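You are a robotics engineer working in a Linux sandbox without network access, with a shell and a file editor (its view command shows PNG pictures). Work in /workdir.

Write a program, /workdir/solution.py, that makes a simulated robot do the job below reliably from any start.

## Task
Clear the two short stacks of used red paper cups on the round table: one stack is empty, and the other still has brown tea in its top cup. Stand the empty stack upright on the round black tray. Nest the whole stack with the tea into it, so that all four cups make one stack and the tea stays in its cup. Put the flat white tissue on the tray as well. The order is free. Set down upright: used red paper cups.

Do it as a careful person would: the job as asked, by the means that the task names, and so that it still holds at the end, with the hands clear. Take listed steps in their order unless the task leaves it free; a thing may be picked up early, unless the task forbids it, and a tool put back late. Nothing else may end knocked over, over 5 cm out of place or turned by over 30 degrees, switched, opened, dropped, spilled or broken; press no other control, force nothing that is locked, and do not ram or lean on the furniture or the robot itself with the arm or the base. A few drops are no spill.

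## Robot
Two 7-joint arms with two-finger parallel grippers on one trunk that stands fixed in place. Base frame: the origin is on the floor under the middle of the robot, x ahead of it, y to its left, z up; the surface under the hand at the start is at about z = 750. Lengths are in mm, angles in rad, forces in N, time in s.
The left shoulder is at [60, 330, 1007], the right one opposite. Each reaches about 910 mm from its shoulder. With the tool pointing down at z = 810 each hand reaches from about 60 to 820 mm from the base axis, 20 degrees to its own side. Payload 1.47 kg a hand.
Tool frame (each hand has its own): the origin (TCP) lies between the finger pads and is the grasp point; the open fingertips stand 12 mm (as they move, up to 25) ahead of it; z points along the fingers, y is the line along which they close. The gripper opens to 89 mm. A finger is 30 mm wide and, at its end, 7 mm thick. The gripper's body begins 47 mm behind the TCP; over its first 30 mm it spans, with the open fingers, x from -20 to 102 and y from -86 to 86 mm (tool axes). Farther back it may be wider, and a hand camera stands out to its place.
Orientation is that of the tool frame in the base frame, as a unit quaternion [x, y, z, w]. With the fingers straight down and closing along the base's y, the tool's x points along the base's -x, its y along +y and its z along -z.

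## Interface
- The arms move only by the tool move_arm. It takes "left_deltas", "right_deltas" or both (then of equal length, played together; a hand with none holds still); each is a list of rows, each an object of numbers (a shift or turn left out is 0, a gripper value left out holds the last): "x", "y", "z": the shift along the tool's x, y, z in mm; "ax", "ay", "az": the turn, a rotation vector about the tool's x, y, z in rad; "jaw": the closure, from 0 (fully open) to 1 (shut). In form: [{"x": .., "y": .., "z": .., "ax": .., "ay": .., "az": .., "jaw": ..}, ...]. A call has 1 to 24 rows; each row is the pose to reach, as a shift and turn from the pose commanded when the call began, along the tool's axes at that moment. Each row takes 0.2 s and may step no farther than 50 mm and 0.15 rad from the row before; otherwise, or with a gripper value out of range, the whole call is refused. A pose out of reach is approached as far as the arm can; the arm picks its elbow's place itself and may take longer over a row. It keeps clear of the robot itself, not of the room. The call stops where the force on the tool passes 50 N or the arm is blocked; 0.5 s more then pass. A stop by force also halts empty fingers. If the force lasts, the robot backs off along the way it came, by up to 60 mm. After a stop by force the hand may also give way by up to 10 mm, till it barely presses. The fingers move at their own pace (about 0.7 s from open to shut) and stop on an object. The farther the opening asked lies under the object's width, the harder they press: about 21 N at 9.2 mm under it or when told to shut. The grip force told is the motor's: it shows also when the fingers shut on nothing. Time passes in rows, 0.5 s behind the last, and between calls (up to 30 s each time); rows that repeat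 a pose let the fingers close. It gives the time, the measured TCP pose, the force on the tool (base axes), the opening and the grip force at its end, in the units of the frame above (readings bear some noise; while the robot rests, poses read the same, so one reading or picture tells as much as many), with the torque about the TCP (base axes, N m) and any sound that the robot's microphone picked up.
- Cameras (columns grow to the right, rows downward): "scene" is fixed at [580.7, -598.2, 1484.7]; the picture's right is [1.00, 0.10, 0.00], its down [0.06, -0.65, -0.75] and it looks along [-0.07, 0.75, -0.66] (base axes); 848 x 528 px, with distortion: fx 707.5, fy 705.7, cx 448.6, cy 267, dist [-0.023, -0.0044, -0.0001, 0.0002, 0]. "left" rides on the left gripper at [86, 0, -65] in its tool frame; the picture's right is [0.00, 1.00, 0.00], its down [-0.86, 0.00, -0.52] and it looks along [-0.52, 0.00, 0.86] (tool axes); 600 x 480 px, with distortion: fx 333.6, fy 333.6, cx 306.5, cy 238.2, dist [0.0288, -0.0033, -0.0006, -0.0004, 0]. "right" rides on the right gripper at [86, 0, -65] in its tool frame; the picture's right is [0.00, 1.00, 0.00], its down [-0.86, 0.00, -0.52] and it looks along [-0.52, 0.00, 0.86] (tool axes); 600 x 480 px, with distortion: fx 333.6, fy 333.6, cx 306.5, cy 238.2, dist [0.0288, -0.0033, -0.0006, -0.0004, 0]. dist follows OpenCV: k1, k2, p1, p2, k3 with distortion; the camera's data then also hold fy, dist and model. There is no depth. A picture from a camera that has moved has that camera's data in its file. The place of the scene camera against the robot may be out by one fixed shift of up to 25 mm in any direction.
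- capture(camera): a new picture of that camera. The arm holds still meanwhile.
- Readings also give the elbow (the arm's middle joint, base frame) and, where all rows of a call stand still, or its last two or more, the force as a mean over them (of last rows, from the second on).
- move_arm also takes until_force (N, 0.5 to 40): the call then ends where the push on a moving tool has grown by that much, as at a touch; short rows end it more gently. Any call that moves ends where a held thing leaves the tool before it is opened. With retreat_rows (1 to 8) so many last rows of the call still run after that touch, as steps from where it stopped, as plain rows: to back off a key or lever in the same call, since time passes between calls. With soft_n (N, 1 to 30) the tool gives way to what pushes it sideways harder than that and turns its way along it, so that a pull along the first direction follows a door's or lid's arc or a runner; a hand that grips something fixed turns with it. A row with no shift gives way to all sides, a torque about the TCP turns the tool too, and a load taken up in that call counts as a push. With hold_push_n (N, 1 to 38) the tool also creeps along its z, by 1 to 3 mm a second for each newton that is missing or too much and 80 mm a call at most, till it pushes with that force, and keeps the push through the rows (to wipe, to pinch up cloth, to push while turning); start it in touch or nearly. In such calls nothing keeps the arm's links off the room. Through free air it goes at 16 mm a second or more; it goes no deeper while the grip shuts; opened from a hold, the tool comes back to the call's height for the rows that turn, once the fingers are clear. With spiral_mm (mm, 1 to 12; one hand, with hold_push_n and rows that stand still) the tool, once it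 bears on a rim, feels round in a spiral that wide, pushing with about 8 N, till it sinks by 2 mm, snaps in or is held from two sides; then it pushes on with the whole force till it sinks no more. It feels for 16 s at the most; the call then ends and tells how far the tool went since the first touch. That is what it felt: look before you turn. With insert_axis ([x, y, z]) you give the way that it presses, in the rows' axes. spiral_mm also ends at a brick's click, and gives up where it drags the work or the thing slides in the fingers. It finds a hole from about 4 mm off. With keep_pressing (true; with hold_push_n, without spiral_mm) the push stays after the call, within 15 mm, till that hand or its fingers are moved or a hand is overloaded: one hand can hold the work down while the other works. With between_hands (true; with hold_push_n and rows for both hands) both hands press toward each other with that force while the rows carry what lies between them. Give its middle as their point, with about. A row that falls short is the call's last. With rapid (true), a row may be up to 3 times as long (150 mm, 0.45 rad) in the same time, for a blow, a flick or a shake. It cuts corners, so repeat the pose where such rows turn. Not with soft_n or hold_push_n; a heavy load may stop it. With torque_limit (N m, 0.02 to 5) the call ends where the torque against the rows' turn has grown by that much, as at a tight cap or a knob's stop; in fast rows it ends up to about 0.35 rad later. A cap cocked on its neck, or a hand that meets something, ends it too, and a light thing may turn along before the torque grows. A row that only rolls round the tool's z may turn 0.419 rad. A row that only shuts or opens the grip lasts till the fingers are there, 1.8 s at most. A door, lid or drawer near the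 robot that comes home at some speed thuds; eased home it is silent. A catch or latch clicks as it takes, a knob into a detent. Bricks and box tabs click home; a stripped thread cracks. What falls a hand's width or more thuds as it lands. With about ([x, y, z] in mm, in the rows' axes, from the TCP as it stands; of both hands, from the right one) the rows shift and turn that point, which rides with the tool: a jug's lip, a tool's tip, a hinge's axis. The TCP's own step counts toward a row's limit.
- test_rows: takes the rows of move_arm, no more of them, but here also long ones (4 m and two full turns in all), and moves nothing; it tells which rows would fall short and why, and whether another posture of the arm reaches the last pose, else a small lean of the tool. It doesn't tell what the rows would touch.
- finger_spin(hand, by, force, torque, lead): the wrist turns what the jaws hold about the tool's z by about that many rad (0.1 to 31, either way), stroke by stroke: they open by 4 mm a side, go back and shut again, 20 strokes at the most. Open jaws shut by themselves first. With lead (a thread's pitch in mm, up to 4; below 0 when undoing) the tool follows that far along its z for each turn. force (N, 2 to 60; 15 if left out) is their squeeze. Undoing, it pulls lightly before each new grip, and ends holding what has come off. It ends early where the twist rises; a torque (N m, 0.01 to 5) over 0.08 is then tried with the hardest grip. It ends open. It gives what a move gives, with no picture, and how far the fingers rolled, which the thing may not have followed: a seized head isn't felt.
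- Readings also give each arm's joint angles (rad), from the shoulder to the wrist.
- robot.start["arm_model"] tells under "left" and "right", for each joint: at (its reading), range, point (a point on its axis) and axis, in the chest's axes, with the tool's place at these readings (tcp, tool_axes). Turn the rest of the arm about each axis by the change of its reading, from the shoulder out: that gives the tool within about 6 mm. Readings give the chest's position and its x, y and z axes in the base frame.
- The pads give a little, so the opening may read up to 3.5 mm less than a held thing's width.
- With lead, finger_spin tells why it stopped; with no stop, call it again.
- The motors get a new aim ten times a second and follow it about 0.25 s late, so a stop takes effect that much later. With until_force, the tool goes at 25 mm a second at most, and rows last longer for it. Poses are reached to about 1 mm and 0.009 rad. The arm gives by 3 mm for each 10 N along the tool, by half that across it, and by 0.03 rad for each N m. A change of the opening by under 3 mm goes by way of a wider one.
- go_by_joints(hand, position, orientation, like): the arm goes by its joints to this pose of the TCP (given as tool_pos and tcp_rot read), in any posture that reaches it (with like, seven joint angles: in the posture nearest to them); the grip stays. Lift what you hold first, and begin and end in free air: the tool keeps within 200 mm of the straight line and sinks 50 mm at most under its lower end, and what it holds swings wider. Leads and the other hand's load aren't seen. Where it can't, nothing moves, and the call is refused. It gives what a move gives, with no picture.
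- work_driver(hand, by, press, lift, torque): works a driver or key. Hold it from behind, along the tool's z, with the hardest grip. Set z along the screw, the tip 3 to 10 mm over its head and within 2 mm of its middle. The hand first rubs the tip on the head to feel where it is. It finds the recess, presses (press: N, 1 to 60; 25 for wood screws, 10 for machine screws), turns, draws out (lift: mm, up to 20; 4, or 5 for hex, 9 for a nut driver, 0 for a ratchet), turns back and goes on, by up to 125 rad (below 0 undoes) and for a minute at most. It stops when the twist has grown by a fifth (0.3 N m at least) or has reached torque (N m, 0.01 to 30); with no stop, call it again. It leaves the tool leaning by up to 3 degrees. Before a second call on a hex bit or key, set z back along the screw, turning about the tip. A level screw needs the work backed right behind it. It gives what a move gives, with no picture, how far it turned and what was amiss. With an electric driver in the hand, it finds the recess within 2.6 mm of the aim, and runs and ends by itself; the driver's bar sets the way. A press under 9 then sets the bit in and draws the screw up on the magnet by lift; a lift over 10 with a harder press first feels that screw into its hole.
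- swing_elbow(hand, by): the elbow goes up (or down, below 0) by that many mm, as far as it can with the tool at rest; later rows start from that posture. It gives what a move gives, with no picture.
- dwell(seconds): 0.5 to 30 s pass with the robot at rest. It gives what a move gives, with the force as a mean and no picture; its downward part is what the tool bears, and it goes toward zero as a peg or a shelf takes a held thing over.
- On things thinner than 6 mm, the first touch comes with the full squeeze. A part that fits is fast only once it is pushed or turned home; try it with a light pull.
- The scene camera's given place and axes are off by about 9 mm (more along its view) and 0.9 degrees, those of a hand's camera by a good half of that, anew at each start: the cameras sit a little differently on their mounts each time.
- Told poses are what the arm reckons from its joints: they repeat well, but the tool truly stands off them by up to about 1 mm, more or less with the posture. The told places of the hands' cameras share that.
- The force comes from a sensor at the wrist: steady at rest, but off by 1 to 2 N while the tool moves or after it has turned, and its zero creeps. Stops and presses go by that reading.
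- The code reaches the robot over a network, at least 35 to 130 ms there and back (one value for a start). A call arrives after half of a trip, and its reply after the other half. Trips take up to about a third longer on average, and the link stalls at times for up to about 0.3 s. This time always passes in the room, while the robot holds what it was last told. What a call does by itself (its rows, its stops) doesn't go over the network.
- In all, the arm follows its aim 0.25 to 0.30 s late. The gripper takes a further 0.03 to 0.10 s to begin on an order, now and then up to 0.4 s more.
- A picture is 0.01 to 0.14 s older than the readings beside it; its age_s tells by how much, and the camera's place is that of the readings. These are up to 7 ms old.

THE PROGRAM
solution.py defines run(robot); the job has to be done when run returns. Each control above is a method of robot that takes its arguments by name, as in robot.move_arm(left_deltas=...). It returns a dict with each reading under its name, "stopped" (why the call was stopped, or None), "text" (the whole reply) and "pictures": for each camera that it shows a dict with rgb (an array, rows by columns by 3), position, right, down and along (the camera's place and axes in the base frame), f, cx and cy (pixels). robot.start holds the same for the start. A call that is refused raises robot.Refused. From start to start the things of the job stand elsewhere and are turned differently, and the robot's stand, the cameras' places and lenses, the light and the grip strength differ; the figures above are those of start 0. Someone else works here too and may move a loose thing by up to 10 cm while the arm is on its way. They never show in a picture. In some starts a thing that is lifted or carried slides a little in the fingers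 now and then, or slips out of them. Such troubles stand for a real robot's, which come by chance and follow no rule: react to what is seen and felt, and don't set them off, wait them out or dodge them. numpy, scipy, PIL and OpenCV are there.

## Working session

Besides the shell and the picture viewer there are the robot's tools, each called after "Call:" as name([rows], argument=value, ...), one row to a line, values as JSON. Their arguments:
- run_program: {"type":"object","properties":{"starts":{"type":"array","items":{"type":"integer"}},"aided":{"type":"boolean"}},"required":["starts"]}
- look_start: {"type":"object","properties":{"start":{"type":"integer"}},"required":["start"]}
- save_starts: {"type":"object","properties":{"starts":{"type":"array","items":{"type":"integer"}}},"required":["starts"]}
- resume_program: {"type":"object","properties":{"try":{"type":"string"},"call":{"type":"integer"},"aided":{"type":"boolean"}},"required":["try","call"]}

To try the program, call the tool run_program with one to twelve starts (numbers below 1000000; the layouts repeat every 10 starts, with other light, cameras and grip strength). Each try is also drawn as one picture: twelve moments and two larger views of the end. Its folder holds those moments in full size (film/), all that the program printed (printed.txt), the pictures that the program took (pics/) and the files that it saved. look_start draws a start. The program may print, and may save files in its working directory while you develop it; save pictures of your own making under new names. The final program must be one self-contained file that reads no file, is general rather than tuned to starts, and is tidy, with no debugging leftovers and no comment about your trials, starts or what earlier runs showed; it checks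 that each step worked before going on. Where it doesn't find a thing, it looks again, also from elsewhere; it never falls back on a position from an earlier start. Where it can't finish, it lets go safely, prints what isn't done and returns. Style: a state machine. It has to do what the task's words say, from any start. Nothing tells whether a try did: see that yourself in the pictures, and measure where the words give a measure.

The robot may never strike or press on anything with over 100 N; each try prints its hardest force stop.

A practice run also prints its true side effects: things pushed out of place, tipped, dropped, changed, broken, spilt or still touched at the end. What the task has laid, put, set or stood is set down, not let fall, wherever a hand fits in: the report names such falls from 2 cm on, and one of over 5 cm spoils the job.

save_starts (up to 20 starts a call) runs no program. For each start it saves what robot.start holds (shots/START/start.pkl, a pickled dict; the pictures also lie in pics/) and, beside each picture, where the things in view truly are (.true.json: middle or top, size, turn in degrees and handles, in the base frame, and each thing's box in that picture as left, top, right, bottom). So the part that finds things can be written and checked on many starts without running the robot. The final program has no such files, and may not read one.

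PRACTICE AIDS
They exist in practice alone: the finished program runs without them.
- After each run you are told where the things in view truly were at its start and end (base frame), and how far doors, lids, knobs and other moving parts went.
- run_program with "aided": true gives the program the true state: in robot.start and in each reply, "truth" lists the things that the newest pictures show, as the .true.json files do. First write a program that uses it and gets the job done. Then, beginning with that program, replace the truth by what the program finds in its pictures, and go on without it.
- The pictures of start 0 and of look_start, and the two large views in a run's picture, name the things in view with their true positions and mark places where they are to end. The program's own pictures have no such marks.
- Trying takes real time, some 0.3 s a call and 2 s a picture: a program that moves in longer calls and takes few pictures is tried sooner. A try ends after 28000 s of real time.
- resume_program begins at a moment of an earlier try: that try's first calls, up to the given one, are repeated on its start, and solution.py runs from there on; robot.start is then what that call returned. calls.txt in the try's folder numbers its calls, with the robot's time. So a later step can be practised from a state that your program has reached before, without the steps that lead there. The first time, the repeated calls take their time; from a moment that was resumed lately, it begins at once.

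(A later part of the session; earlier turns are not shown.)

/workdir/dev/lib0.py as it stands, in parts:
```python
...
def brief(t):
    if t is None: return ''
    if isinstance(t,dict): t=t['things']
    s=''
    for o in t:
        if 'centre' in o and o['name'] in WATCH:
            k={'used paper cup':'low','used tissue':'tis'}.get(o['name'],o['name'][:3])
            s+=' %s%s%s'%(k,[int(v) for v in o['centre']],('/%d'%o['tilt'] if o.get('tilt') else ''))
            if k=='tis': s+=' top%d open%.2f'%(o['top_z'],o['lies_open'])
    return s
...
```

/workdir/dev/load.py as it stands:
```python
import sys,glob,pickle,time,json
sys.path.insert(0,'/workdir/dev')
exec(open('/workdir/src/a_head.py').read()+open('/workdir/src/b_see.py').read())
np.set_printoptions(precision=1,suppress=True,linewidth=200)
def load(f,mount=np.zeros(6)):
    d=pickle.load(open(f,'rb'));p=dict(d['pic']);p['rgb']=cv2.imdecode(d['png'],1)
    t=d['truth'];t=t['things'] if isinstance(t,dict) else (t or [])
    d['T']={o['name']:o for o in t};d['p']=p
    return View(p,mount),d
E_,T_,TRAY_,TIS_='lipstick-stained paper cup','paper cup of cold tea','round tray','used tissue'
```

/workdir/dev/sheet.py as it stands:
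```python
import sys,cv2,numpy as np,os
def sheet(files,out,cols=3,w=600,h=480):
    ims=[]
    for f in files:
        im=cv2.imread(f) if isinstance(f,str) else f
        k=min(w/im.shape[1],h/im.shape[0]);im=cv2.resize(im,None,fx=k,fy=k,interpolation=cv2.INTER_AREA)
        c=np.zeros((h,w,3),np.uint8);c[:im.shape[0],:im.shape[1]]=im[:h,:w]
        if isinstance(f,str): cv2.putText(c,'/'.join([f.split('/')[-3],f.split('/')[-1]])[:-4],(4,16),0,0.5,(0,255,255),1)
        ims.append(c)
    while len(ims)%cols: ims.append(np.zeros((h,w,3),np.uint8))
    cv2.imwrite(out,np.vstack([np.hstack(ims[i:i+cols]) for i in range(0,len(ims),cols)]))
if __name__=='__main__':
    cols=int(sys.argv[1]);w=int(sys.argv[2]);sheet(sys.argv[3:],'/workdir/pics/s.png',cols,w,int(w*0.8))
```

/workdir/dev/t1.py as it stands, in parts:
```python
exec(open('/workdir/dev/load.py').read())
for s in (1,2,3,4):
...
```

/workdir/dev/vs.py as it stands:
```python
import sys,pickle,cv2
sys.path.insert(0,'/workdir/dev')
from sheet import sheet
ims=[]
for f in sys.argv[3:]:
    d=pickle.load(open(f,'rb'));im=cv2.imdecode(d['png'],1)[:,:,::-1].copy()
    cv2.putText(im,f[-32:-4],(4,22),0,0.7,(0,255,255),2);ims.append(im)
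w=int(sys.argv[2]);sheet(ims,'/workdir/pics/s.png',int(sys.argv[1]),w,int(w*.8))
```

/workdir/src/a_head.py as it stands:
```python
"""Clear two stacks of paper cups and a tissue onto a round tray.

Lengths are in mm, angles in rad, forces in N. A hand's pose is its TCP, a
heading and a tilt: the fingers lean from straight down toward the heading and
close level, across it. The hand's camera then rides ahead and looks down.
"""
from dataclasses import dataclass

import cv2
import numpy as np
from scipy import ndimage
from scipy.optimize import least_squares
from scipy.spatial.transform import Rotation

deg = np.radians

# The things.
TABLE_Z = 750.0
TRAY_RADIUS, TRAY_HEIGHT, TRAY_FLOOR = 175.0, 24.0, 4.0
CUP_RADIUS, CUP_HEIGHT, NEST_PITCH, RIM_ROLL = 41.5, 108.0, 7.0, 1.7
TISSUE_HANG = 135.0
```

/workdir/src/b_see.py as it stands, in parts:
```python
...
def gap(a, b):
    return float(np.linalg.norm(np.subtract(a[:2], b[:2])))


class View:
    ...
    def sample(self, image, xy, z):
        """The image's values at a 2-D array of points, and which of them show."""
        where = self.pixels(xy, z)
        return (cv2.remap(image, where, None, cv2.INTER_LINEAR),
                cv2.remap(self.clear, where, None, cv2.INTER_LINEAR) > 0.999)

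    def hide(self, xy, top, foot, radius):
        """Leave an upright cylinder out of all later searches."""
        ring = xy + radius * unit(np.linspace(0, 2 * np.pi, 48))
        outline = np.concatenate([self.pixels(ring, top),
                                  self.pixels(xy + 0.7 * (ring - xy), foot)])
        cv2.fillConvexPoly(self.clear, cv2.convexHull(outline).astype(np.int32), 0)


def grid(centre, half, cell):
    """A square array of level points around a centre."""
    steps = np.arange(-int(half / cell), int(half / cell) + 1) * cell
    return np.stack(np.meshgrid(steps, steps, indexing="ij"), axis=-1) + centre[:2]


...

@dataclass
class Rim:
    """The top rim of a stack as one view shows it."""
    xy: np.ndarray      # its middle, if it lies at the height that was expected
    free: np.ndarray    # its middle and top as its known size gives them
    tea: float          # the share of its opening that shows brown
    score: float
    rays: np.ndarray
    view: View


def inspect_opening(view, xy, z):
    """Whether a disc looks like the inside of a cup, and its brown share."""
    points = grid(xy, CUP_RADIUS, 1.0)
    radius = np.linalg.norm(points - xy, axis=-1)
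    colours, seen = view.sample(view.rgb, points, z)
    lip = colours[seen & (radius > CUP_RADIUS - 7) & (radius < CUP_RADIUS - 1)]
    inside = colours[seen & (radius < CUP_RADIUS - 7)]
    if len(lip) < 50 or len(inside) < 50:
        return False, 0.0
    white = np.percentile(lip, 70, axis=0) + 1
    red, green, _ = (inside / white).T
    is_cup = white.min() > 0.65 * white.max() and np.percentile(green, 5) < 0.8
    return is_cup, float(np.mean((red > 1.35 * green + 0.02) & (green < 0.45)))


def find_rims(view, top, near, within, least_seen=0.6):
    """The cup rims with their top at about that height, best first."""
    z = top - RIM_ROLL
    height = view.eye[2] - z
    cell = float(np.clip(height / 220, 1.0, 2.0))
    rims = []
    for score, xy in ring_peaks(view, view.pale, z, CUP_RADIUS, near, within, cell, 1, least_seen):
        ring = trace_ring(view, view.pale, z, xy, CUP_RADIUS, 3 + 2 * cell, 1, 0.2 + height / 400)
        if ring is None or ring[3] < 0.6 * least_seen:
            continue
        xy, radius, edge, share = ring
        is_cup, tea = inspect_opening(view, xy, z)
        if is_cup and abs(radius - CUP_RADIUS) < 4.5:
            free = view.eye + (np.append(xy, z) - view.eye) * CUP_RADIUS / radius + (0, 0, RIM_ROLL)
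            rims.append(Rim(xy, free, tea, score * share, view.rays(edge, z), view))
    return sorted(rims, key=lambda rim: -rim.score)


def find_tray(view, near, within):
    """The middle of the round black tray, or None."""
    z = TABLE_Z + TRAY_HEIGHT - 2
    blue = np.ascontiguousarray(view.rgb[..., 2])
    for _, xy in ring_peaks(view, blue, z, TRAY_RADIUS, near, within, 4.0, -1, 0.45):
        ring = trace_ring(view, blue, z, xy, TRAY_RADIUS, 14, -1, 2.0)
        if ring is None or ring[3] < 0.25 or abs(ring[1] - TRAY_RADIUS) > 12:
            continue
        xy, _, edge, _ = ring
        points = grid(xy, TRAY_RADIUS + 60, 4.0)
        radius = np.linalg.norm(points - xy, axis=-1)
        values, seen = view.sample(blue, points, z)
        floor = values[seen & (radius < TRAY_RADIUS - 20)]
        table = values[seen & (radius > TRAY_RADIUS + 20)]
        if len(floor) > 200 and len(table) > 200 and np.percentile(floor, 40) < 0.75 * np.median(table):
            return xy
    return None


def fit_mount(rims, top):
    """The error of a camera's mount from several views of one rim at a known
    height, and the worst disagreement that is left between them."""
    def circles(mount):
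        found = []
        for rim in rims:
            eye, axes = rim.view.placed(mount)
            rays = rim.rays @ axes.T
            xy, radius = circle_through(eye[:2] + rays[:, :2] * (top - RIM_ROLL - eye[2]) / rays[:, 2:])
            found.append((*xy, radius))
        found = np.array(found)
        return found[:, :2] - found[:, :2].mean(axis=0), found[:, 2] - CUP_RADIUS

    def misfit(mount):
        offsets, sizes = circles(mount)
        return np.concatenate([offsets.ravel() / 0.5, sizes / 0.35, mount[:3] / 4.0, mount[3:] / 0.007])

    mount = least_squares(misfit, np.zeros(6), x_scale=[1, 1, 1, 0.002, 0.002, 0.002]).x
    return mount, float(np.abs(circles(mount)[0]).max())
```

View /workdir/start0/pics/000_scene.png

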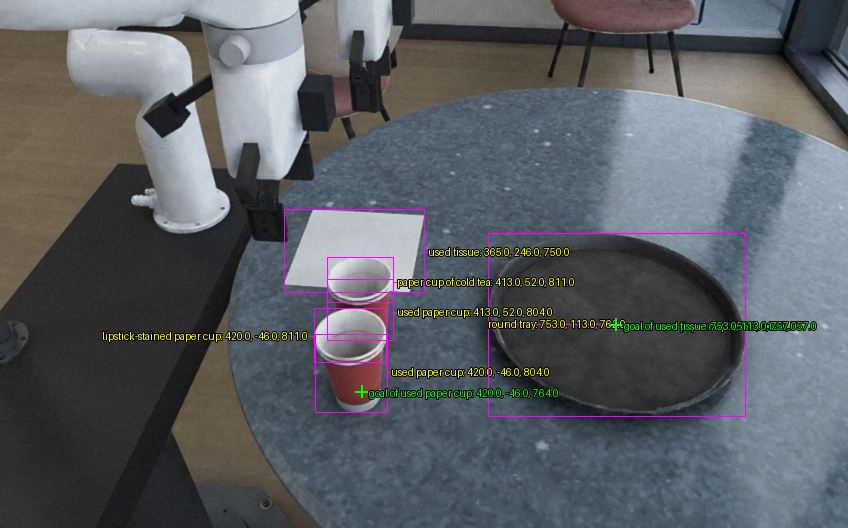

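```bash
cd /workdir; cat dev/e4.py; python dev/vs.py 4 450 runs/005_start2/v0[1-8]*.pkl runs/005_start3/v0[1-4]*.pkl
```

```text
WATCH=['used paper cup','paper cup of cold tea','lipstick-stained paper cup','round tray','used tissue']
import json
TR={}
def run(robot):
    g=Rig(robot)
    known={}
    def upd(tag,rep):
        t=rep.get('truth')
        if t is None: print('   no truth');return
        if isinstance(t,dict): t=t['things']
        s=''
        for o in t:
            if 'centre' in o:
                k=o['name'] if o['name']!='used paper cup' else 'low'
                if k!='low': known[k]=np.array(o['centre'])
                s+=' %s%s%s'%(k[:3] if k!='used tissue' else 'tis',[int(v) for v in o['centre']],('/%d'%o['tilt'] if o.get('tilt') else ''))
        print('    #',tag,s)
    n=[0]
    def cap(c,tag):
        rep=g.cap(c);upd(tag,rep);n[0]+=1
        p=dict(rep['pictures'][c]);rgb=p.pop('rgb')
        pickle.dump(dict(pic=p,png=cv2.imencode('.png',rgb)[1],truth=rep['truth'],tag=tag,cam=c,pose=g.pose(c) if c!='scene' else None,width=g.last.get(c+'_grip_width')),open('v%02d_%s.pkl'%(n[0],tag),'wb'))
    upd('start',robot.start)
    E,T,TRAY,TIS='lipstick-stained paper cup','paper cup of cold tea','round tray','used tissue'
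    th=D(25)
    g.go('right',[330,-280,1100],D(30),th)
    g.go('left',[400,200,1120],D(-20),th);cap('left','survey')
    g.go('left',[600,150,1080],D(-20),D(35));cap('left','survey')
    h='left';c=known[TIS]
    g.go(h,[c[0]-30,c[1],980],D(0),D(20),jaw=0.5);cap('left','tissue');c=known[TIS]
    g.go(h,[c[0],c[1],830],D(0),0);cap('left','tissue_low');c=known[TIS]
    g.go(h,[c[0],c[1],785],D(0),0)
    g.go(h,[c[0],c[1],755],D(0),0,step=3,until_force=3)
    rows=[{'jaw':float(j)} for j in np.linspace(0.5,1,6)]+[{'jaw':1.0}]*2
    rep=g.take(robot.move_arm(left_deltas=rows,hold_push_n=4));g.show(h,'pinch');upd('pinch',rep)
    g.go(h,[c[0],c[1],920],D(0),0,step=15);cap('left','tissue_held')
    tr=known[TRAY];u=tr[:2]-[60,-330];u=u/np.linalg.norm(u);tg=tr[:2]+40*u
    g.go(h,[c[0]+200,c[1],920],D(-10),D(20),step=20);cap('left','tissue_held')
    g.go(h,[*tg,920],D(-20),D(30),step=20);cap('left','tissue_over')
    tr=known[TRAY];tg=tr[:2]+40*u
    g.go(h,[*tg,800],D(-20),D(30),step=10)
    g.go(h,[*tg,775],D(-20),D(30),step=3,until_force=2)
    g.grip(h,55)
    g.go(h,[tg[0]-60,tg[1]+20,1020],D(-20),D(30),step=15,jaw=0);cap('left','tissue_laid')
    g.go(h,[380,400,1100],D(0),th)
    h='right';e=known[E]
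    g.go(h,[e[0]-20,e[1],1100],D(10),th);cap(h,'cups')
    g.go(h,[e[0],e[1],1000],D(50),th);cap(h,'cups');e=known[E]
    g.go(h,[e[0],e[1],1000],D(100),th);cap(h,'cups');e=known[E]
    for name,phi0 in ((E,90),(T,45)):
        e=known[name]
        g.go(h,[e[0],e[1],980],D(phi0),th);cap(h,'above');e=known[name]
        g.go(h,[e[0],e[1],900],D(phi0),th);g.go(h,[e[0],e[1],900],D(phi0),th);cap(h,'near')
        if np.linalg.norm(known[name]-e)>3:
            e=known[name];g.go(h,[e[0],e[1],900],D(phi0),th);g.go(h,[e[0],e[1],900],D(phi0),th);cap(h,'near')
        g.go(h,[e[0],e[1],852],D(phi0),th,step=10,until_force=3)
        g.grip(h,75)
        z=890 if name==E else 995
        g.go(h,[e[0],e[1],z],D(phi0),th,step=12);cap(h,'held')
        tr=known[TRAY];u=tr[:2]-[60,-330];u=u/np.linalg.norm(u);phi=np.arctan2(u[1],u[0])
        goal=tr[:2]-100*u if name==E else known[E][:2]
        g.go(h,[*(goal-95*u),z],phi,th,step=20);cap(h,'before')
        tr=known[TRAY];goal=tr[:2]-100*u if name==E else known[E][:2]
        g.go(h,[*goal,z],phi,th,step=20);g.go(h,[*goal,z],phi,th);cap(h,'over')
        if name==T: g.go(h,[*goal,900],phi,th,step=10,until_force=3)
        g.go(h,[*goal,845 if name==E else 865],phi,th,step=3,until_force=2);cap(h,'down')
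        g.grip(h,89)
        g.go(h,[*goal,980],phi,th,step=15);cap(h,'set')
        g.go(h,[*(goal),1060],phi,D(35));cap(h,'tray')
```

View /workdir/pics/s.png

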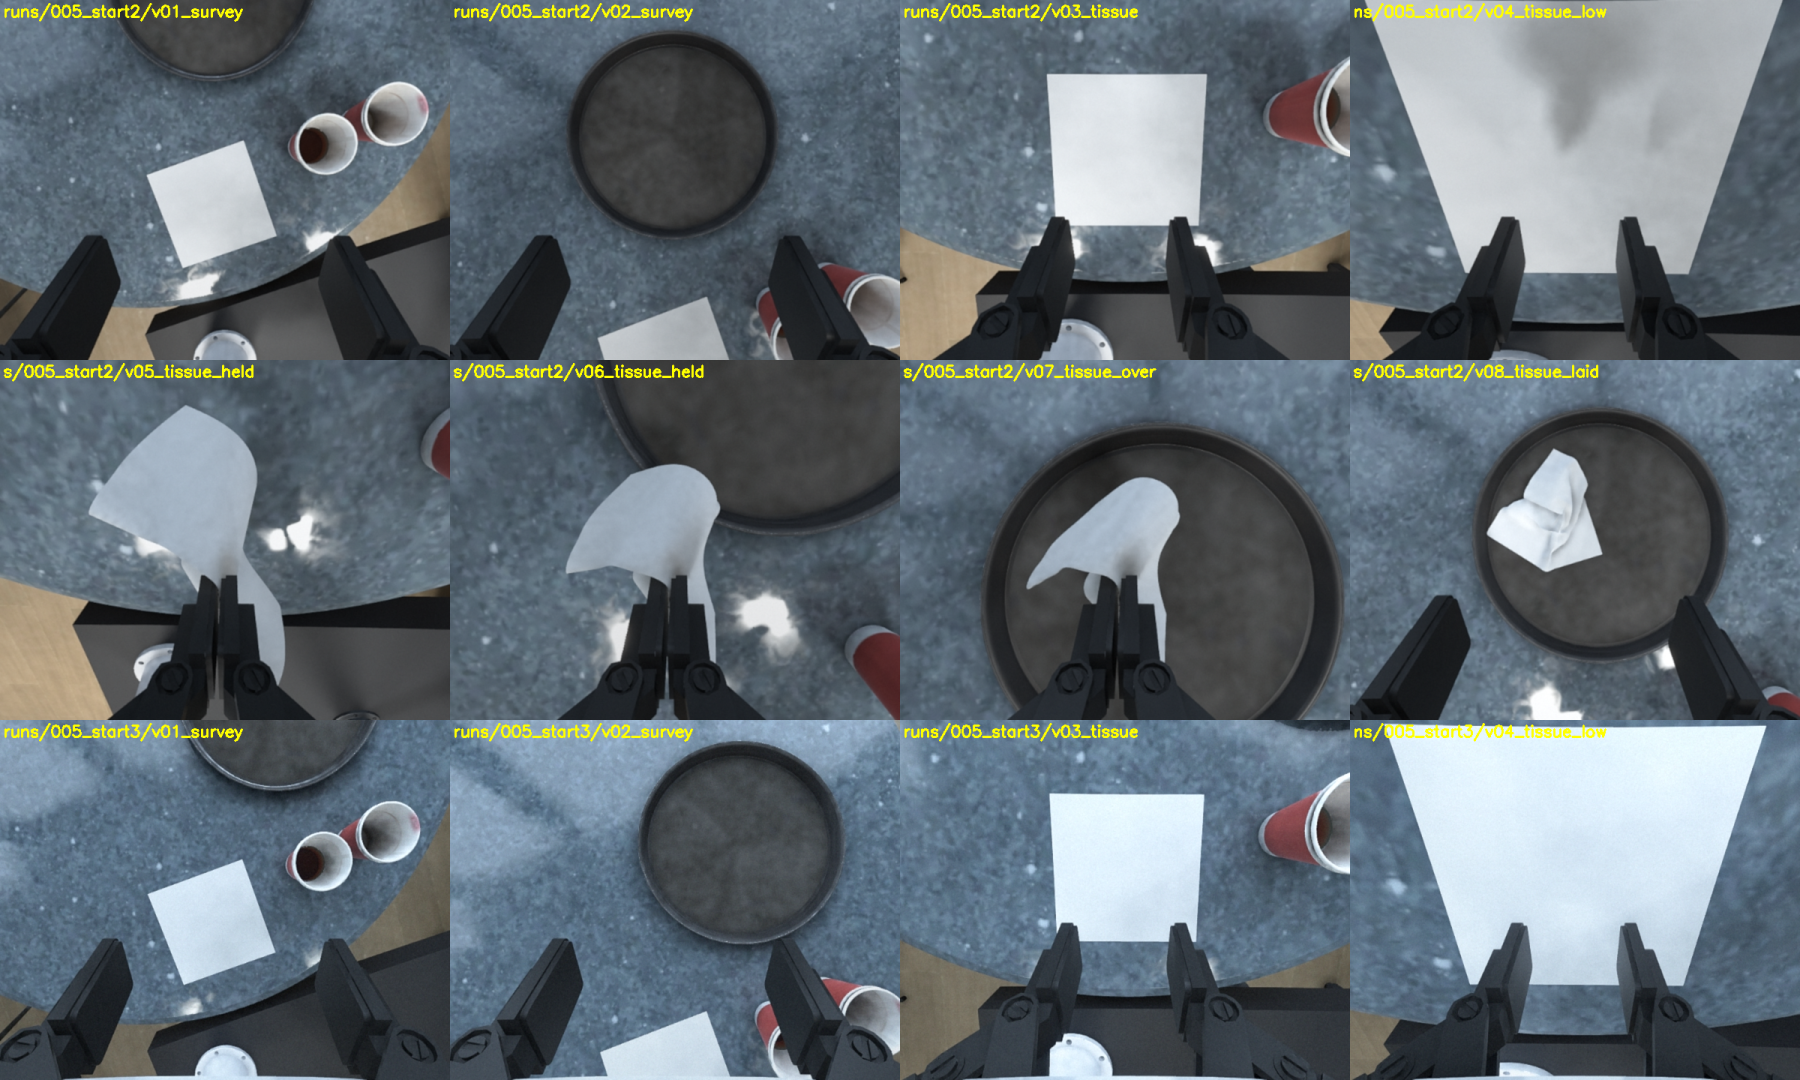

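```bash
cd /workdir; python dev/vs.py 5 380 runs/005_start3/v09*.pkl runs/005_start3/v1*.pkl runs/005_start3/v2*.pkl
```

```text
(no output)
```

View /workdir/pics/s.png

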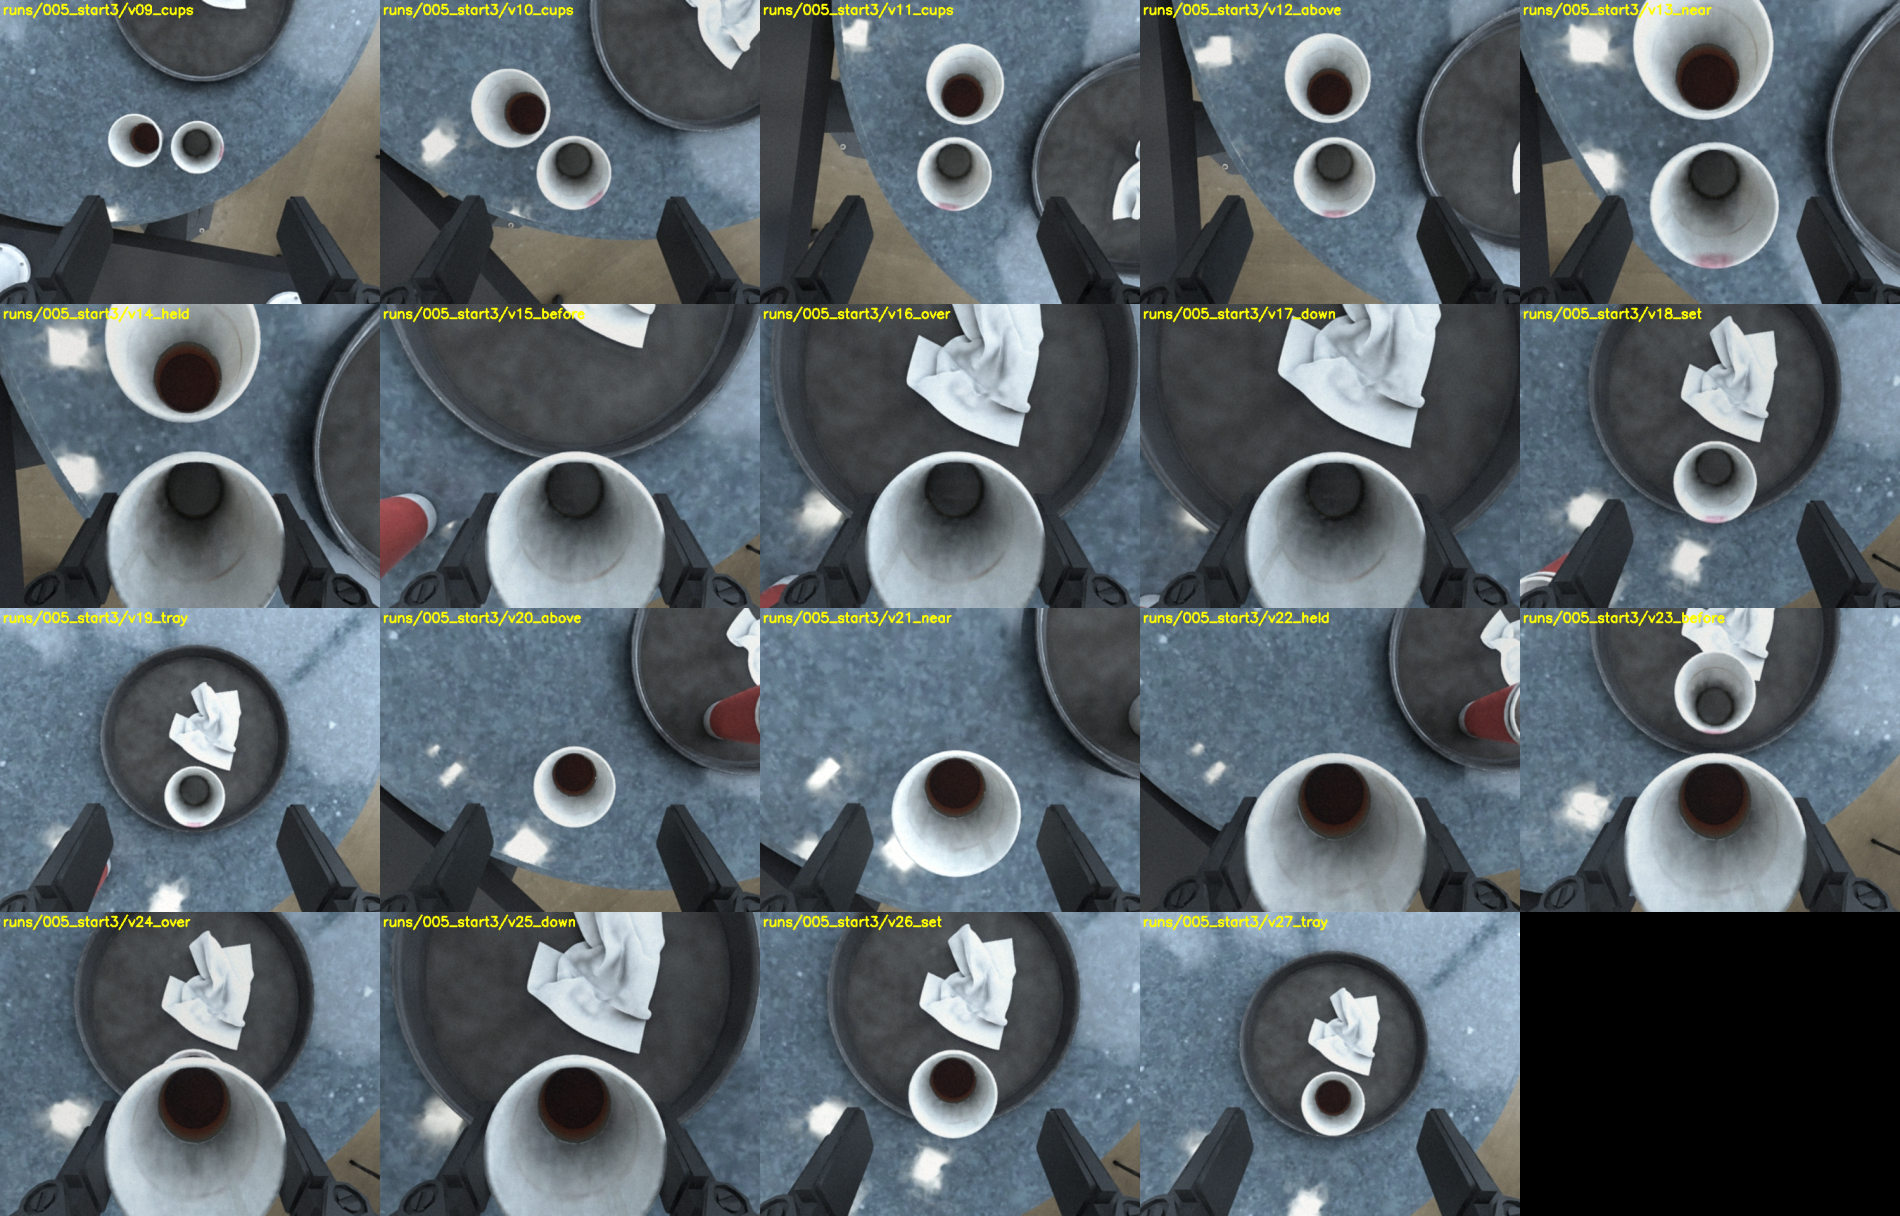

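```bash
cd /workdir; python - <<'E'
import pickle,glob,json,numpy as np
for s in range(20):
    d=pickle.load(open(f'shots/{s}/start.pkl','rb'))
    T={}
    for f in glob.glob(f'shots/{s}/pics/*.true.json'):
        t=json.load(open(f));t=t['things'] if isinstance(t,dict) else t
        for o in t:
            if 'centre' in o:T[o['name']]=o['centre']
    tr=np.array(T.get('round tray',[0,0,0]))[:2]
    print(s,d['left_tool_pos'],d['left_tcp_rot'],d['right_tool_pos'],d['right_tcp_rot'],tr,int(np.linalg.norm(tr-[60,330])),int(np.linalg.norm(tr-[60,-330])),T.get('used tissue'))
E
grep -h '/[0-9]' runs/007*/log.txt | sed -E 's/ T \[[^]]*\]//' | cut -c1-230 | head -20
python dev/vs.py 4 450 runs/005_start1/v0[78]*.pkl runs/006_start[013]/v*left.pkl runs/006_start[013]/v*laid.pkl
```

```text
0 [416.6, 201.7, 1058.6] [0.0, 1.0, 0.0, 0.0] [382.8, -79.7, 1081.0] [-0.001, 1.0, 0.0, 0.0] [753. 113.] 726 822 [365.0, 246.0, 750.0]
1 [399.1, 234.7, 1085.2] [0.0, 1.0, 0.0, 0.0] [378.9, -99.3, 1142.2] [0.001, 1.0, 0.001, 0.0] [776.  -9.] 792 784 [415.0, 246.0, 750.0]
2 [417.5, 198.2, 1058.9] [0.001, 1.0, -0.001, 0.0] [498.4, -83.0, 1102.5] [0.001, 1.0, 0.0, 0.0] [735. 112.] 709 806 [365.0, 246.0, 750.0]
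3 [347.2, 181.8, 1142.3] [0.0, 1.0, 0.0, -0.001] [367.4, -136.1, 1123.2] [0.001, 1.0, 0.0, 0.0] [712.  -4.] 732 728 [365.0, 246.0, 750.0]
4 [357.9, 158.6, 1119.4] [0.0, 1.0, 0.0, 0.0] [374.6, -114.2, 1066.6] [0.0, 1.0, 0.0, 0.0] [683.  32.] 690 720 [365.0, 246.0, 750.0]
5 [395.4, 240.5, 1060.0] [0.001, 1.0, 0.0, 0.0] [373.3, -117.7, 1085.8] [0.0, 1.0, 0.001, 0.0] [777. -38.] 805 774 [415.0, 246.0, 750.0]
6 [399.8, 233.0, 1053.8] [0.0, 1.0, 0.0, 0.0] [447.1, -119.5, 1049.2] [0.0, 1.0, 0.0, 0.0] [718.  67.] 708 768 [365.0, 246.0, 750.0]
7 [315.2, 232.2, 1150.9] [0.001, 1.0, 0.0, 0.0] [366.8, -137.1, 1140.0] [0.001, 1.0, -0.001, 0.0] [714. 111.] 689 788 [365.0, 246.0, 750.0]
8 [409.6, 216.0, 1083.6] [-0.001, 1.0, 0.001, 0.001] [380.4, -95.4, 1129.0] [0.001, 1.0, 0.0, 0.001] [ 762. -100.] 823 738 [415.0, 296.0, 750.0]
9 [399.8, 233.1, 1048.7] [0.001, 1.0, 0.0, 0.0] [376.4, -108.8, 1142.7] [0.0, 1.0, 0.001, 0.001] [742.  54.] 735 782 [365.0, 246.0, 750.0]
10 [344.2, 187.3, 1120.0] [0.0, 1.0, 0.0, 0.0] [453.1, -92.2, 1046.5] [0.0, 1.0, 0.001, 0.001] [753. 113.] 726 822 [365.0, 246.0, 750.0]
11 [420.0, 194.7, 1070.9] [0.0, 1.0, 0.0, 0.0] [419.8, -194.5, 1060.2] [-0.001, 1.0, 0.0, 0.001] [776.  -9.] 792 784 [415.0, 246.0, 750.0]
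12 [478.9, 352.0, 1117.6] [0.0, 1.0, 0.0, 0.0] [374.9, -112.4, 1071.4] [0.0, 1.0, 0.0, 0.0] [735. 112.] 709 806 [365.0, 246.0, 750.0]
13 [421.3, 192.3, 1109.9] [0.002, 1.0, 0.001, 0.0] [375.6, -111.2, 1112.1] [0.0, 1.0, 0.0, 0.0] [712.  -4.] 732 728 [365.0, 246.0, 750.0]
14 [339.1, 195.9, 1149.0] [0.0, 1.0, 0.0, 0.0] [375.3, -114.3, 1133.2] [0.0, 1.0, 0.0, 0.001] [683.  32.] 690 720 [365.0, 246.0, 750.0]
15 [345.0, 184.6, 1115.8] [0.001, 1.0, -0.001, -0.001] [434.5, -159.5, 1041.9] [0.0, 1.0, 0.0, 0.0] [777. -38.] 805 774 [415.0, 246.0, 750.0]
16 [394.6, 241.7, 1090.7] [0.0, 1.0, 0.0, -0.001] [363.8, -143.9, 1107.0] [0.0, 1.0, -0.002, 0.0] [718.  67.] 708 768 [365.0, 246.0, 750.0]
17 [405.5, 222.9, 1090.6] [0.001, 1.0, 0.0, 0.0] [373.7, -115.3, 1135.1] [-0.001, 1.0, 0.001, 0.001] [714. 111.] 689 788 [365.0, 246.0, 750.0]
18 [361.9, 148.5, 1116.9] [0.002, 1.0, -0.002, -0.002] [476.3, -128.6, 1053.8] [0.002, 1.0, 0.0, 0.001] [ 762. -100.] 823 738 [415.0, 296.0, 750.0]
19 [382.4, 261.4, 1106.2] [0.0, 1.0, 0.001, 0.001] [383.5, -78.8, 1105.0] [0.001, 1.0, 0.0, 0.0] [742.  54.] 735 782 [365.0, 246.0, 750.0]
lift right t 14.6 [418.9, -46.1, 892.5] [90.2 24.8] F [0.0, 0.3, 0.2] w 75.3 3.9 stop   low[419, -45, 844]/1 rou[753, 113, 762] low[413, 52, 804] tis[365, 246, 750] top750 open1.00 lip[419, -45, 851]/1 pap[413, 52, 811]
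carry right t 21.2 [669.1, 60.0, 892.0] [32.8 24.7] F [-0.5, 0.1, -0.2] w 75.3 3.6 stop   low[670, 60, 843]/1 rou[753, 113, 762] low[413, 52, 804] tis[365, 246, 750] top750 open1.00 lip[670, 60, 850]/1 pap[413, 52, 811]
grip right t 36.5 [413.6, 52.3, 853.9] [44.9 25.6] F [-1.1, -1.1, 3.9] w 76.0 6.0 stop   low[669, 59, 808] rou[753, 113, 762] low[414, 52, 804]/1 tis[365, 246, 750] top750 open1.00 pap[414, 53, 811]/1 lip[669, 59, 815]
carry right t 48.1 [668.9, 59.5, 997.2] [32.7 24.6] F [0.1, -0.2, -0.7] w 75.3 4.6 stop   low[669, 59, 808] rou[753, 113, 762] low[669, 60, 947]/1 tis[365, 246, 750] top750 open1.00 pap[669, 60, 954]/1 lip[669, 59, 815]
lift right t 13.1 [470.5, -45.9, 877.3] [90.4 25.2] F [0.0, 0.1, -0.2] w 74.7 3.2 stop   low[470, -45, 828]/1 rou[776, -9, 762] low[463, 52, 804] tis[415, 246, 750] top750 open1.00 lip[470, -45, 835]/1 pap[463, 52, 811]
carry right t 15.3 [524.5, -46.8, 892.4] [73.3 24.8] F [0.0, 0.0, 0.0] w 74.7 3.8 stop   low[524, -46, 843]/1 rou[776, -9, 762] low[463, 52, 804] tis[415, 246, 750] top750 open1.00 lip[524, -46, 850]/1 pap[463, 52, 811]
carry right t 16.5 [577.1, -47.3, 892.0] [57.3 25.1] F [0.0, 0.2, -0.3] w 74.7 3.9 stop   low[577, -47, 842] rou[776, -9, 762] low[463, 52, 804] tis[415, 246, 750] top750 open1.00 lip[577, -47, 850]/1 pap[463, 52, 811]
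carry right t 18.9 [684.6, -50.5, 892.0] [23.9 25. ] F [0.1, -0.1, -0.2] w 74.7 4.0 stop   low[685, -50, 843]/1 rou[776, -9, 762] low[463, 52, 804] tis[415, 246, 750] top750 open1.00 lip[685, -50, 850]/1 pap[463, 52, 811]
grip right t 35.2 [462.9, 51.2, 853.8] [45.  25.1] F [-0.9, -0.6, 3.7] w 75.6 6.9 stop   low[685, -49, 808] rou[776, -9, 762] low[464, 52, 804]/1 tis[415, 246, 750] top750 open1.00 pap[464, 52, 811]/1 lip[685, -49, 815]
lift right t 36.1 [463.6, 52.0, 859.6] [45.  24.5] F [0.0, -0.2, -0.9] w 74.7 5.3 stop   low[685, -49, 808] rou[776, -9, 762] low[464, 53, 810]/1 tis[415, 246, 750] top750 open1.00 pap[464, 53, 817]/1 lip[685, -49, 815]
lift right t 37.1 [462.4, 51.9, 877.4] [45.1 24.9] F [0.0, 0.0, -1.1] w 75.3 3.9 stop   low[685, -49, 808] rou[776, -9, 762] low[463, 53, 828]/1 tis[415, 246, 750] top750 open1.00 pap[463, 53, 835]/1 lip[685, -49, 815]
lift right t 39.0 [462.8, 52.6, 932.3] [45.1 25.1] F [-0.1, -0.1, -1.3] w 75.3 4.5 stop   low[685, -49, 808] rou[776, -9, 762] low[463, 54, 883]/1 tis[415, 246, 750] top750 open1.00 pap[464, 54, 890]/1 lip[685, -49, 815]
carry right t 42.4 [517.9, 27.2, 997.9] [39.6 24.8] F [-0.2, 0.0, -1.0] w 75.6 3.5 stop   low[685, -49, 808] rou[776, -9, 762] low[518, 28, 948]/1 tis[415, 246, 750] top750 open1.00 pap[519, 28, 955]/1 lip[685, -49, 815]
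carry right t 43.8 [575.0, 1.7, 997.6] [34.8 25.3] F [-0.2, -0.2, -0.9] w 75.6 3.7 stop   low[685, -49, 808] rou[776, -9, 762] low[576, 3, 948]/1 tis[415, 246, 750] top750 open1.00 pap[576, 3, 955]/1 lip[685, -49, 815]
carry right t 45.3 [629.2, -24.2, 998.1] [29.3 25.1] F [-0.5, 0.2, -1.1] w 75.6 4.3 stop   low[685, -49, 808] rou[776, -9, 762] low[630, -23, 949]/1 tis[415, 246, 750] top750 open1.00 pap[630, -23, 956]/1 lip[685, -49, 815]
carry right t 46.7 [684.9, -48.7, 997.8] [24.3 24.5] F [-0.1, 0.1, -1.1] w 75.6 4.4 stop   low[685, -49, 808] rou[776, -9, 762] low[686, -48, 949]/1 tis[415, 246, 750] top750 open1.00 pap[686, -48, 956]/1 lip[685, -49, 815]
carry right t 47.5 [685.2, -49.4, 998.6] [24.2 25. ] F [0.1, -0.1, -1.0] w 75.3 4.3 stop   low[685, -49, 808] rou[776, -9, 762] low[686, -48, 949]/1 tis[415, 246, 750] top750 open1.00 pap[686, -48, 957]/1 lip[685, -49, 815]
lower right t 51.9 [685.0, -48.8, 904.8] [24.2 24.9] F [-0.1, 0.1, -0.8] w 75.6 3.6 stop   low[685, -49, 808] rou[776, -9, 762] low[686, -48, 856]/1 tis[415, 246, 750] top750 open1.00 pap[687, -48, 863]/1 lip[685, -49, 815]
set right t 53.9 [684.8, -48.4, 889.0] [24.2 24.9] F [-0.1, -0.4, -0.5] w 75.6 4.2 stop stopped in row 7 (right hand): the force on the tool changed by as muc  low[685, -49, 808] rou[776, -9, 762] low[686, -47, 840]/1 tis[415, 246
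lift right t 11.6 [420.1, -46.4, 860.8] [90.2 25. ] F [0.1, 0.1, 0.1] w 75.3 4.6 stop   low[420, -46, 811]/1 rou[735, 112, 762] low[413, 52, 804] tis[365, 246, 750] top750 open1.00 lip[420, -46, 818]/1 pap[413, 52, 811]
```

View /workdir/pics/s.png

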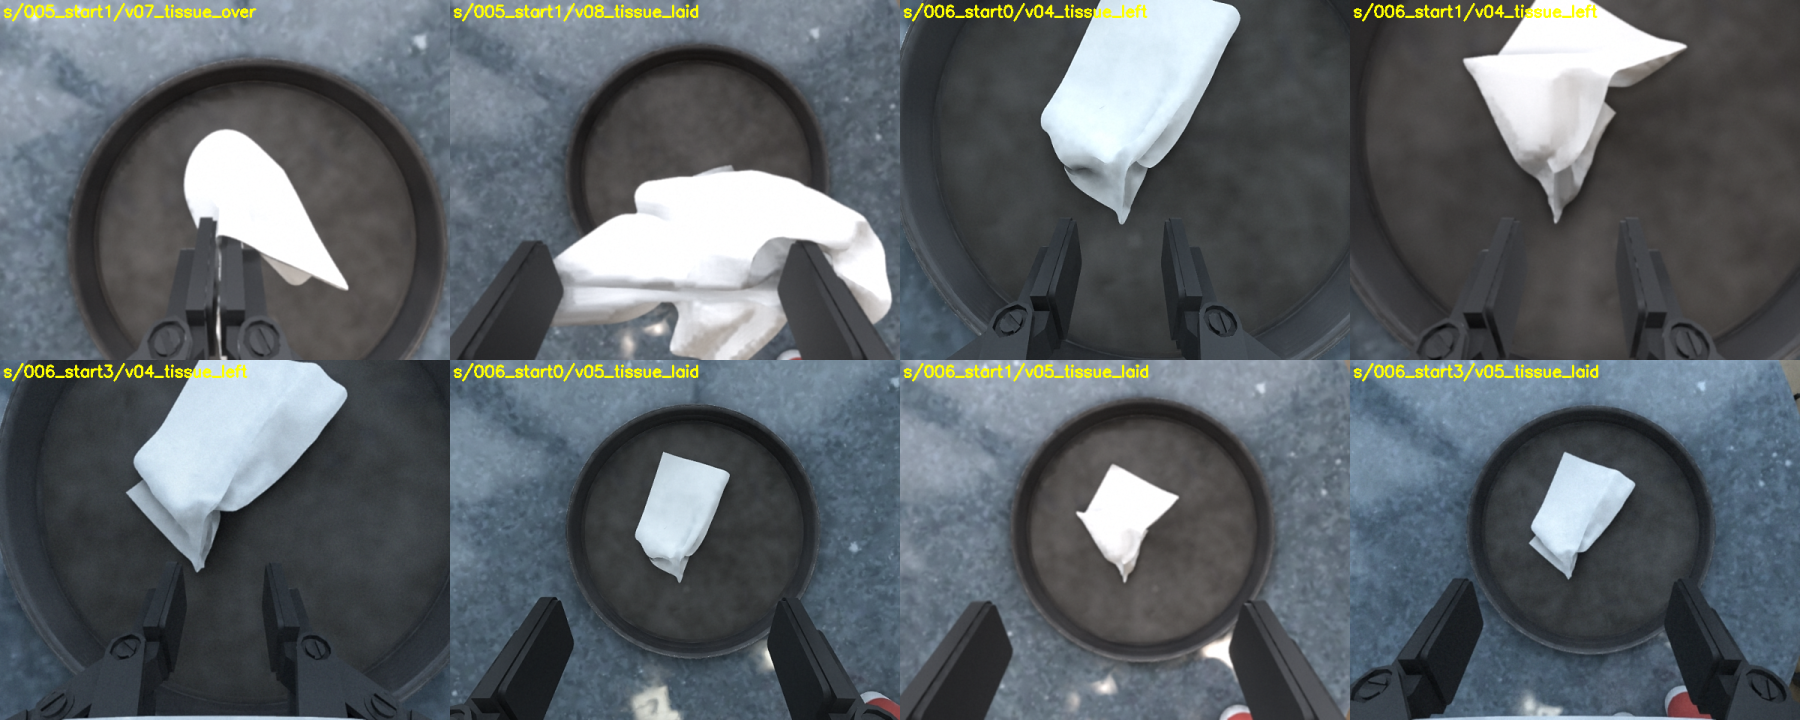

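```bash
cd /workdir; python - <<'E'
s=open('src/b_see.py').read()
s=s.replace('''        if is_cup and abs(radius - CUP_RADIUS) < 4.5:
''','''        if is_cup and abs(radius - CUP_RADIUS) < 4.5 and score * share > 0.6 * least_seen:
''')
s=s.replace('''def find_tray(view, near, within):''','''def measure_rim(view, tops, near, within, least_seen=0.6):
    """The one rim near a place whose top is at about one of these heights."""
    found = [rim for top in tops for rim in find_rims(view, top, near, within, least_seen)]
    if not found:
        return None
    rough = max(found, key=lambda rim: rim.score)
    return (find_rims(view, rough.free[2], rough.free[:2], 6, least_seen) or [rough])[0]


def find_tray(view, near, within):''')
s=s.replace('''def fit_mount(rims, top):''','''@dataclass
class Tissue:
    middle: np.ndarray  # a point well inside it, its centroid where that is one
    points: np.ndarray  # all of it that shows
    whole: bool         # whether none of it runs out of the picture


def find_tissue(view, near, within, cell=2.0):
    """The largest pale, sharply bounded patch of a tissue's size, or None."""
    points = grid(near, within + TISSUE_HANG, cell)
    values, seen = view.sample(view.pale, points, TABLE_Z + TRAY_FLOOR)
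    seen &= points[..., 0] > TABLE_NEAR_EDGE
    if seen.sum() < 1000:
        return None
    values = cv2.GaussianBlur(values, (0, 0), 0.8)
    disc = cv2.getStructuringElement(cv2.MORPH_ELLIPSE, (7, 7))
    best, best_score = None, 0.0
    for level in np.linspace(*np.percentile(values[seen], [15, 99.5]), 9)[2:-1]:
        bright = cv2.morphologyEx(((values > level) & seen).astype(np.uint8), cv2.MORPH_OPEN, disc)
        count, labels, stats, _ = cv2.connectedComponentsWithStats(bright)
        for label in range(1, count):
            area = stats[label, cv2.CC_STAT_AREA] * cell ** 2
            if not 0.15 < area / TISSUE_SIDE ** 2 < 1.25:
                continue
            patch = ndimage.binary_fill_holes(labels == label)
            away = ndimage.distance_transform_edt(~patch) * cell
            border = (away > 3) & (away < 9)
            if not (border & seen).any() or gap(points[patch].mean(axis=0), near) > within:
                continue
            contrast = 1 - np.percentile(values[border & seen], 70) / np.median(values[patch])
            if contrast > 0.2 and contrast * area > best_score:
                best, best_score = (patch, seen[border].mean() > 0.95), contrast * area
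    if best is None:
        return None
    patch, whole = best
    depth = ndimage.distance_transform_edt(patch)
    core = points[depth > 0.7 * depth.max()]
    middle = core[np.linalg.norm(core - points[patch].mean(axis=0), axis=1).argmin()]
    return Tissue(middle, points[patch], whole)


def fit_mount(rims, top):''')
open('src/b_see.py','w').write(s)
h=open('src/a_head.py').read()
h=h.replace("TABLE_Z = 750.0","TABLE_Z, TABLE_NEAR_EDGE = 750.0, 180.0").replace("TISSUE_HANG = 135.0","TISSUE_SIDE, TISSUE_HANG = 190.0, 135.0")
open('src/a_head.py','w').write(h)
E
cat > dev/t2.py <<'E'
exec(open('/workdir/dev/load.py').read())
for f in sorted(glob.glob('runs/00[56]_start*/v*.pkl')):
    if not any(k in f for k in('survey','tissue.','tissue_low','laid','tray','cups')): continue
    v,d=load(f);t0=time.time()
    for r in find_rims(v,869,v.eye[:2],330): v.hide(r.xy,883,750,50)
    ti=find_tissue(v,v.eye[:2],330);t1=time.time();tr=find_tray(v,v.eye[:2],400)
    T=d['T'].get(TIS_)
    print(f[5:-4].replace('start',''),None if ti is None else (ti.middle-T['centre'][:2] if T else 'FALSE',len(ti.points)*4,int(ti.whole)),'' if T is None else T['lies_open'],'tray',None if tr is None else (tr-d['T'][TRAY_]['centre'][:2]),'%.1f'%(t1-t0))
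E
python dev/t2.py | sed 's/array//'
```

```text
005_1/v01_survey (([9.2, 3.3]), 40176, 1) 1.0 tray None 0.2
005_1/v02_survey (([40.8, -6.8]), 25848, 0) 1.0 tray [10.9 -2.8] 0.3
005_1/v03_tissue (([0.3, 6.8]), 42024, 1) 1.0 tray None 0.2
005_1/v04_tissue_low (([-11.2,   8.1]), 42736, 0) 1.0 tray None 0.2
005_1/v08_tissue_laid (([-38.9,  -1.6]), 42112, 1) 0.31 tray [10.2  0.4] 0.2
005_1/v09_cups None 0.26 tray None 0.1
005_1/v10_cups None 0.26 tray None 0.2
005_1/v11_cups (([-6.8,  2.2]), 7072, 0) 0.26 tray None 0.3
005_1/v19_tray (([10.5, 19.9]), 9596, 0) 0.26 tray [8.  5.9] 0.2
005_1/v27_tray (([10.4, 18.7]), 9672, 0) 0.26 tray [8.  6.4] 0.2
005_2/v01_survey (([-18.4,  16.9]), 44984, 1) 1.0 tray None 0.2
005_2/v02_survey (([69.1, -1.8]), 17992, 0) 1.0 tray [3.3 1.1] 0.2
005_2/v03_tissue (([-4.2,  6.5]), 38112, 1) 1.0 tray None 0.3
005_2/v04_tissue_low (([5.9, 2. ]), 33224, 0) 1.0 tray None 0.2
005_2/v08_tissue_laid (([-6. , 12.3]), 17848, 1) 0.48 tray [-1.5  2.6] 0.2
005_2/v09_cups (([-502.9, -330.6]), 26876, 1) 0.48 tray None 0.2
005_2/v10_cups (([-521.3, -273.4]), 17592, 0) 0.48 tray None 0.2
005_2/v11_cups (([-534.2, -255.8]), 12176, 1) 0.48 tray None 0.2
005_2/v19_tray (([ 0.4, 10.7]), 18552, 1) 0.48 tray [4.2 0.7] 0.2
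005_2/v27_tray (([-507.1, -276.8]), 23228, 0) 0.48 tray None 0.2
005_3/v01_survey (([5.4, 2. ]), 36408, 1) 1.0 tray None 0.2
005_3/v02_survey (([ 63.1, -11.9]), 15988, 0) 1.0 tray [5.7 4.7] 0.2
005_3/v03_tissue (([6.5, 2.6]), 33368, 1) 1.0 tray None 0.3
005_3/v04_tissue_low (([7.1, 5.6]), 34008, 0) 1.0 tray None 0.2
005_3/v08_tissue_laid (([-0.6, -1.6]), 15452, 1) 0.43 tray [7.5 2. ] 0.2
005_3/v09_cups (([-110.3, -275.9]), 39260, 0) 0.43 tray None 0.2
005_3/v10_cups (([-147.8, -230.6]), 19568, 0) 0.43 tray None 0.3
005_3/v11_cups (([-175.4, -191.2]), 11196, 0) 0.43 tray None 0.2
005_3/v19_tray (([ 0.3, -4.6]), 15776, 0) 0.43 tray [4.7 0.3] 0.2
005_3/v27_tray (([ 0.3, -5. ]), 15948, 0) 0.43 tray [ 4.7 -0.4] 0.2
005_4/v01_survey (([-15.9,  11.2]), 41708, 1) 1.0 tray [-13.4  -8.2] 0.2
005_4/v02_survey (([ 57.3, -15.3]), 14460, 0) 1.0 tray [ 1.3 -0.1] 0.2
005_4/v03_tissue (([-1.9,  0.6]), 37216, 1) 1.0 tray None 0.3
005_4/v04_tissue_low (([-0.5,  6.2]), 38216, 0) 1.0 tray None 0.2
005_4/v08_tissue_laid (([-10. ,   3.2]), 17264, 1) 0.45 tray [ 1.4 -0.4] 0.2
005_4/v09_cups (([-104. , -345.9]), 37396, 0) 0.45 tray None 0.2
005_4/v10_cups (([-130.3, -271.6]), 14192, 0) 0.45 tray None 0.2
005_4/v11_cups (([-167.8, -261.4]), 15108, 0) 0.45 tray None 0.2
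005_4/v19_tray (([-5. , -2.8]), 17780, 1) 0.45 tray [ 4.3 -7.1] 0.2
005_4/v27_tray (([-4.5, -2.6]), 17788, 1) 0.45 tray [ 5.4 -6.1] 0.3
006_0/v01_tissue (([-0.6,  3.2]), 35920, 1) 1.0 tray None 0.3
006_0/v05_tissue_laid (([16.2,  1.7]), 15376, 1) 0.42 tray [3.9 2.8] 0.3
006_1/v01_tissue (([7.1, 4.5]), 40004, 1) 1.0 tray None 0.4
006_1/v05_tissue_laid (([21. , -0.8]), 12332, 1) 0.32 tray [10.2  0.7] 0.3
006_2/v01_tissue (([0.9, 3.8]), 36848, 1) 1.0 tray None 0.3
006_2/v05_tissue_laid (([3.1, 9.8]), 11924, 1) 0.32 tray [ 1.6 -0.3] 0.2
006_3/v01_tissue (([6.8, 1.8]), 33676, 1) 1.0 tray None 0.2
006_3/v05_tissue_laid (([17.9, -2. ]), 15484, 1) 0.45 tray [7.8 3.1] 0.3
006_5/v01_tissue (([ 7.9, -1.1]), 33660, 1) 1.0 tray None 0.2
006_5/v05_tissue_laid (([-296. ,  -46.7]), 19240, 0) 0.3 tray [ 7.7 -5.1] 0.3
006_6/v01_tissue (([ 9.2, -2.6]), 35568, 1) 1.0 tray None 0.2
006_6/v05_tissue_laid (([ 8.4, -9.1]), 10836, 1) 0.3 tray [ 8.1 -8. ] 0.2
006_7/v01_tissue (([8.1, 8.3]), 35840, 1) 1.0 tray None 0.2
006_7/v05_tissue_laid (([6. , 6.1]), 15836, 1) 0.43 tray [12.7  5.3] 0.2
006_9/v01_tissue (([7. , 4.7]), 39340, 1) 1.0 tray None 0.2
006_9/v05_tissue_laid (([ 614.8, -147.3]), 43668, 0) 0.98 tray [7.8 2.6] 0.2
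```

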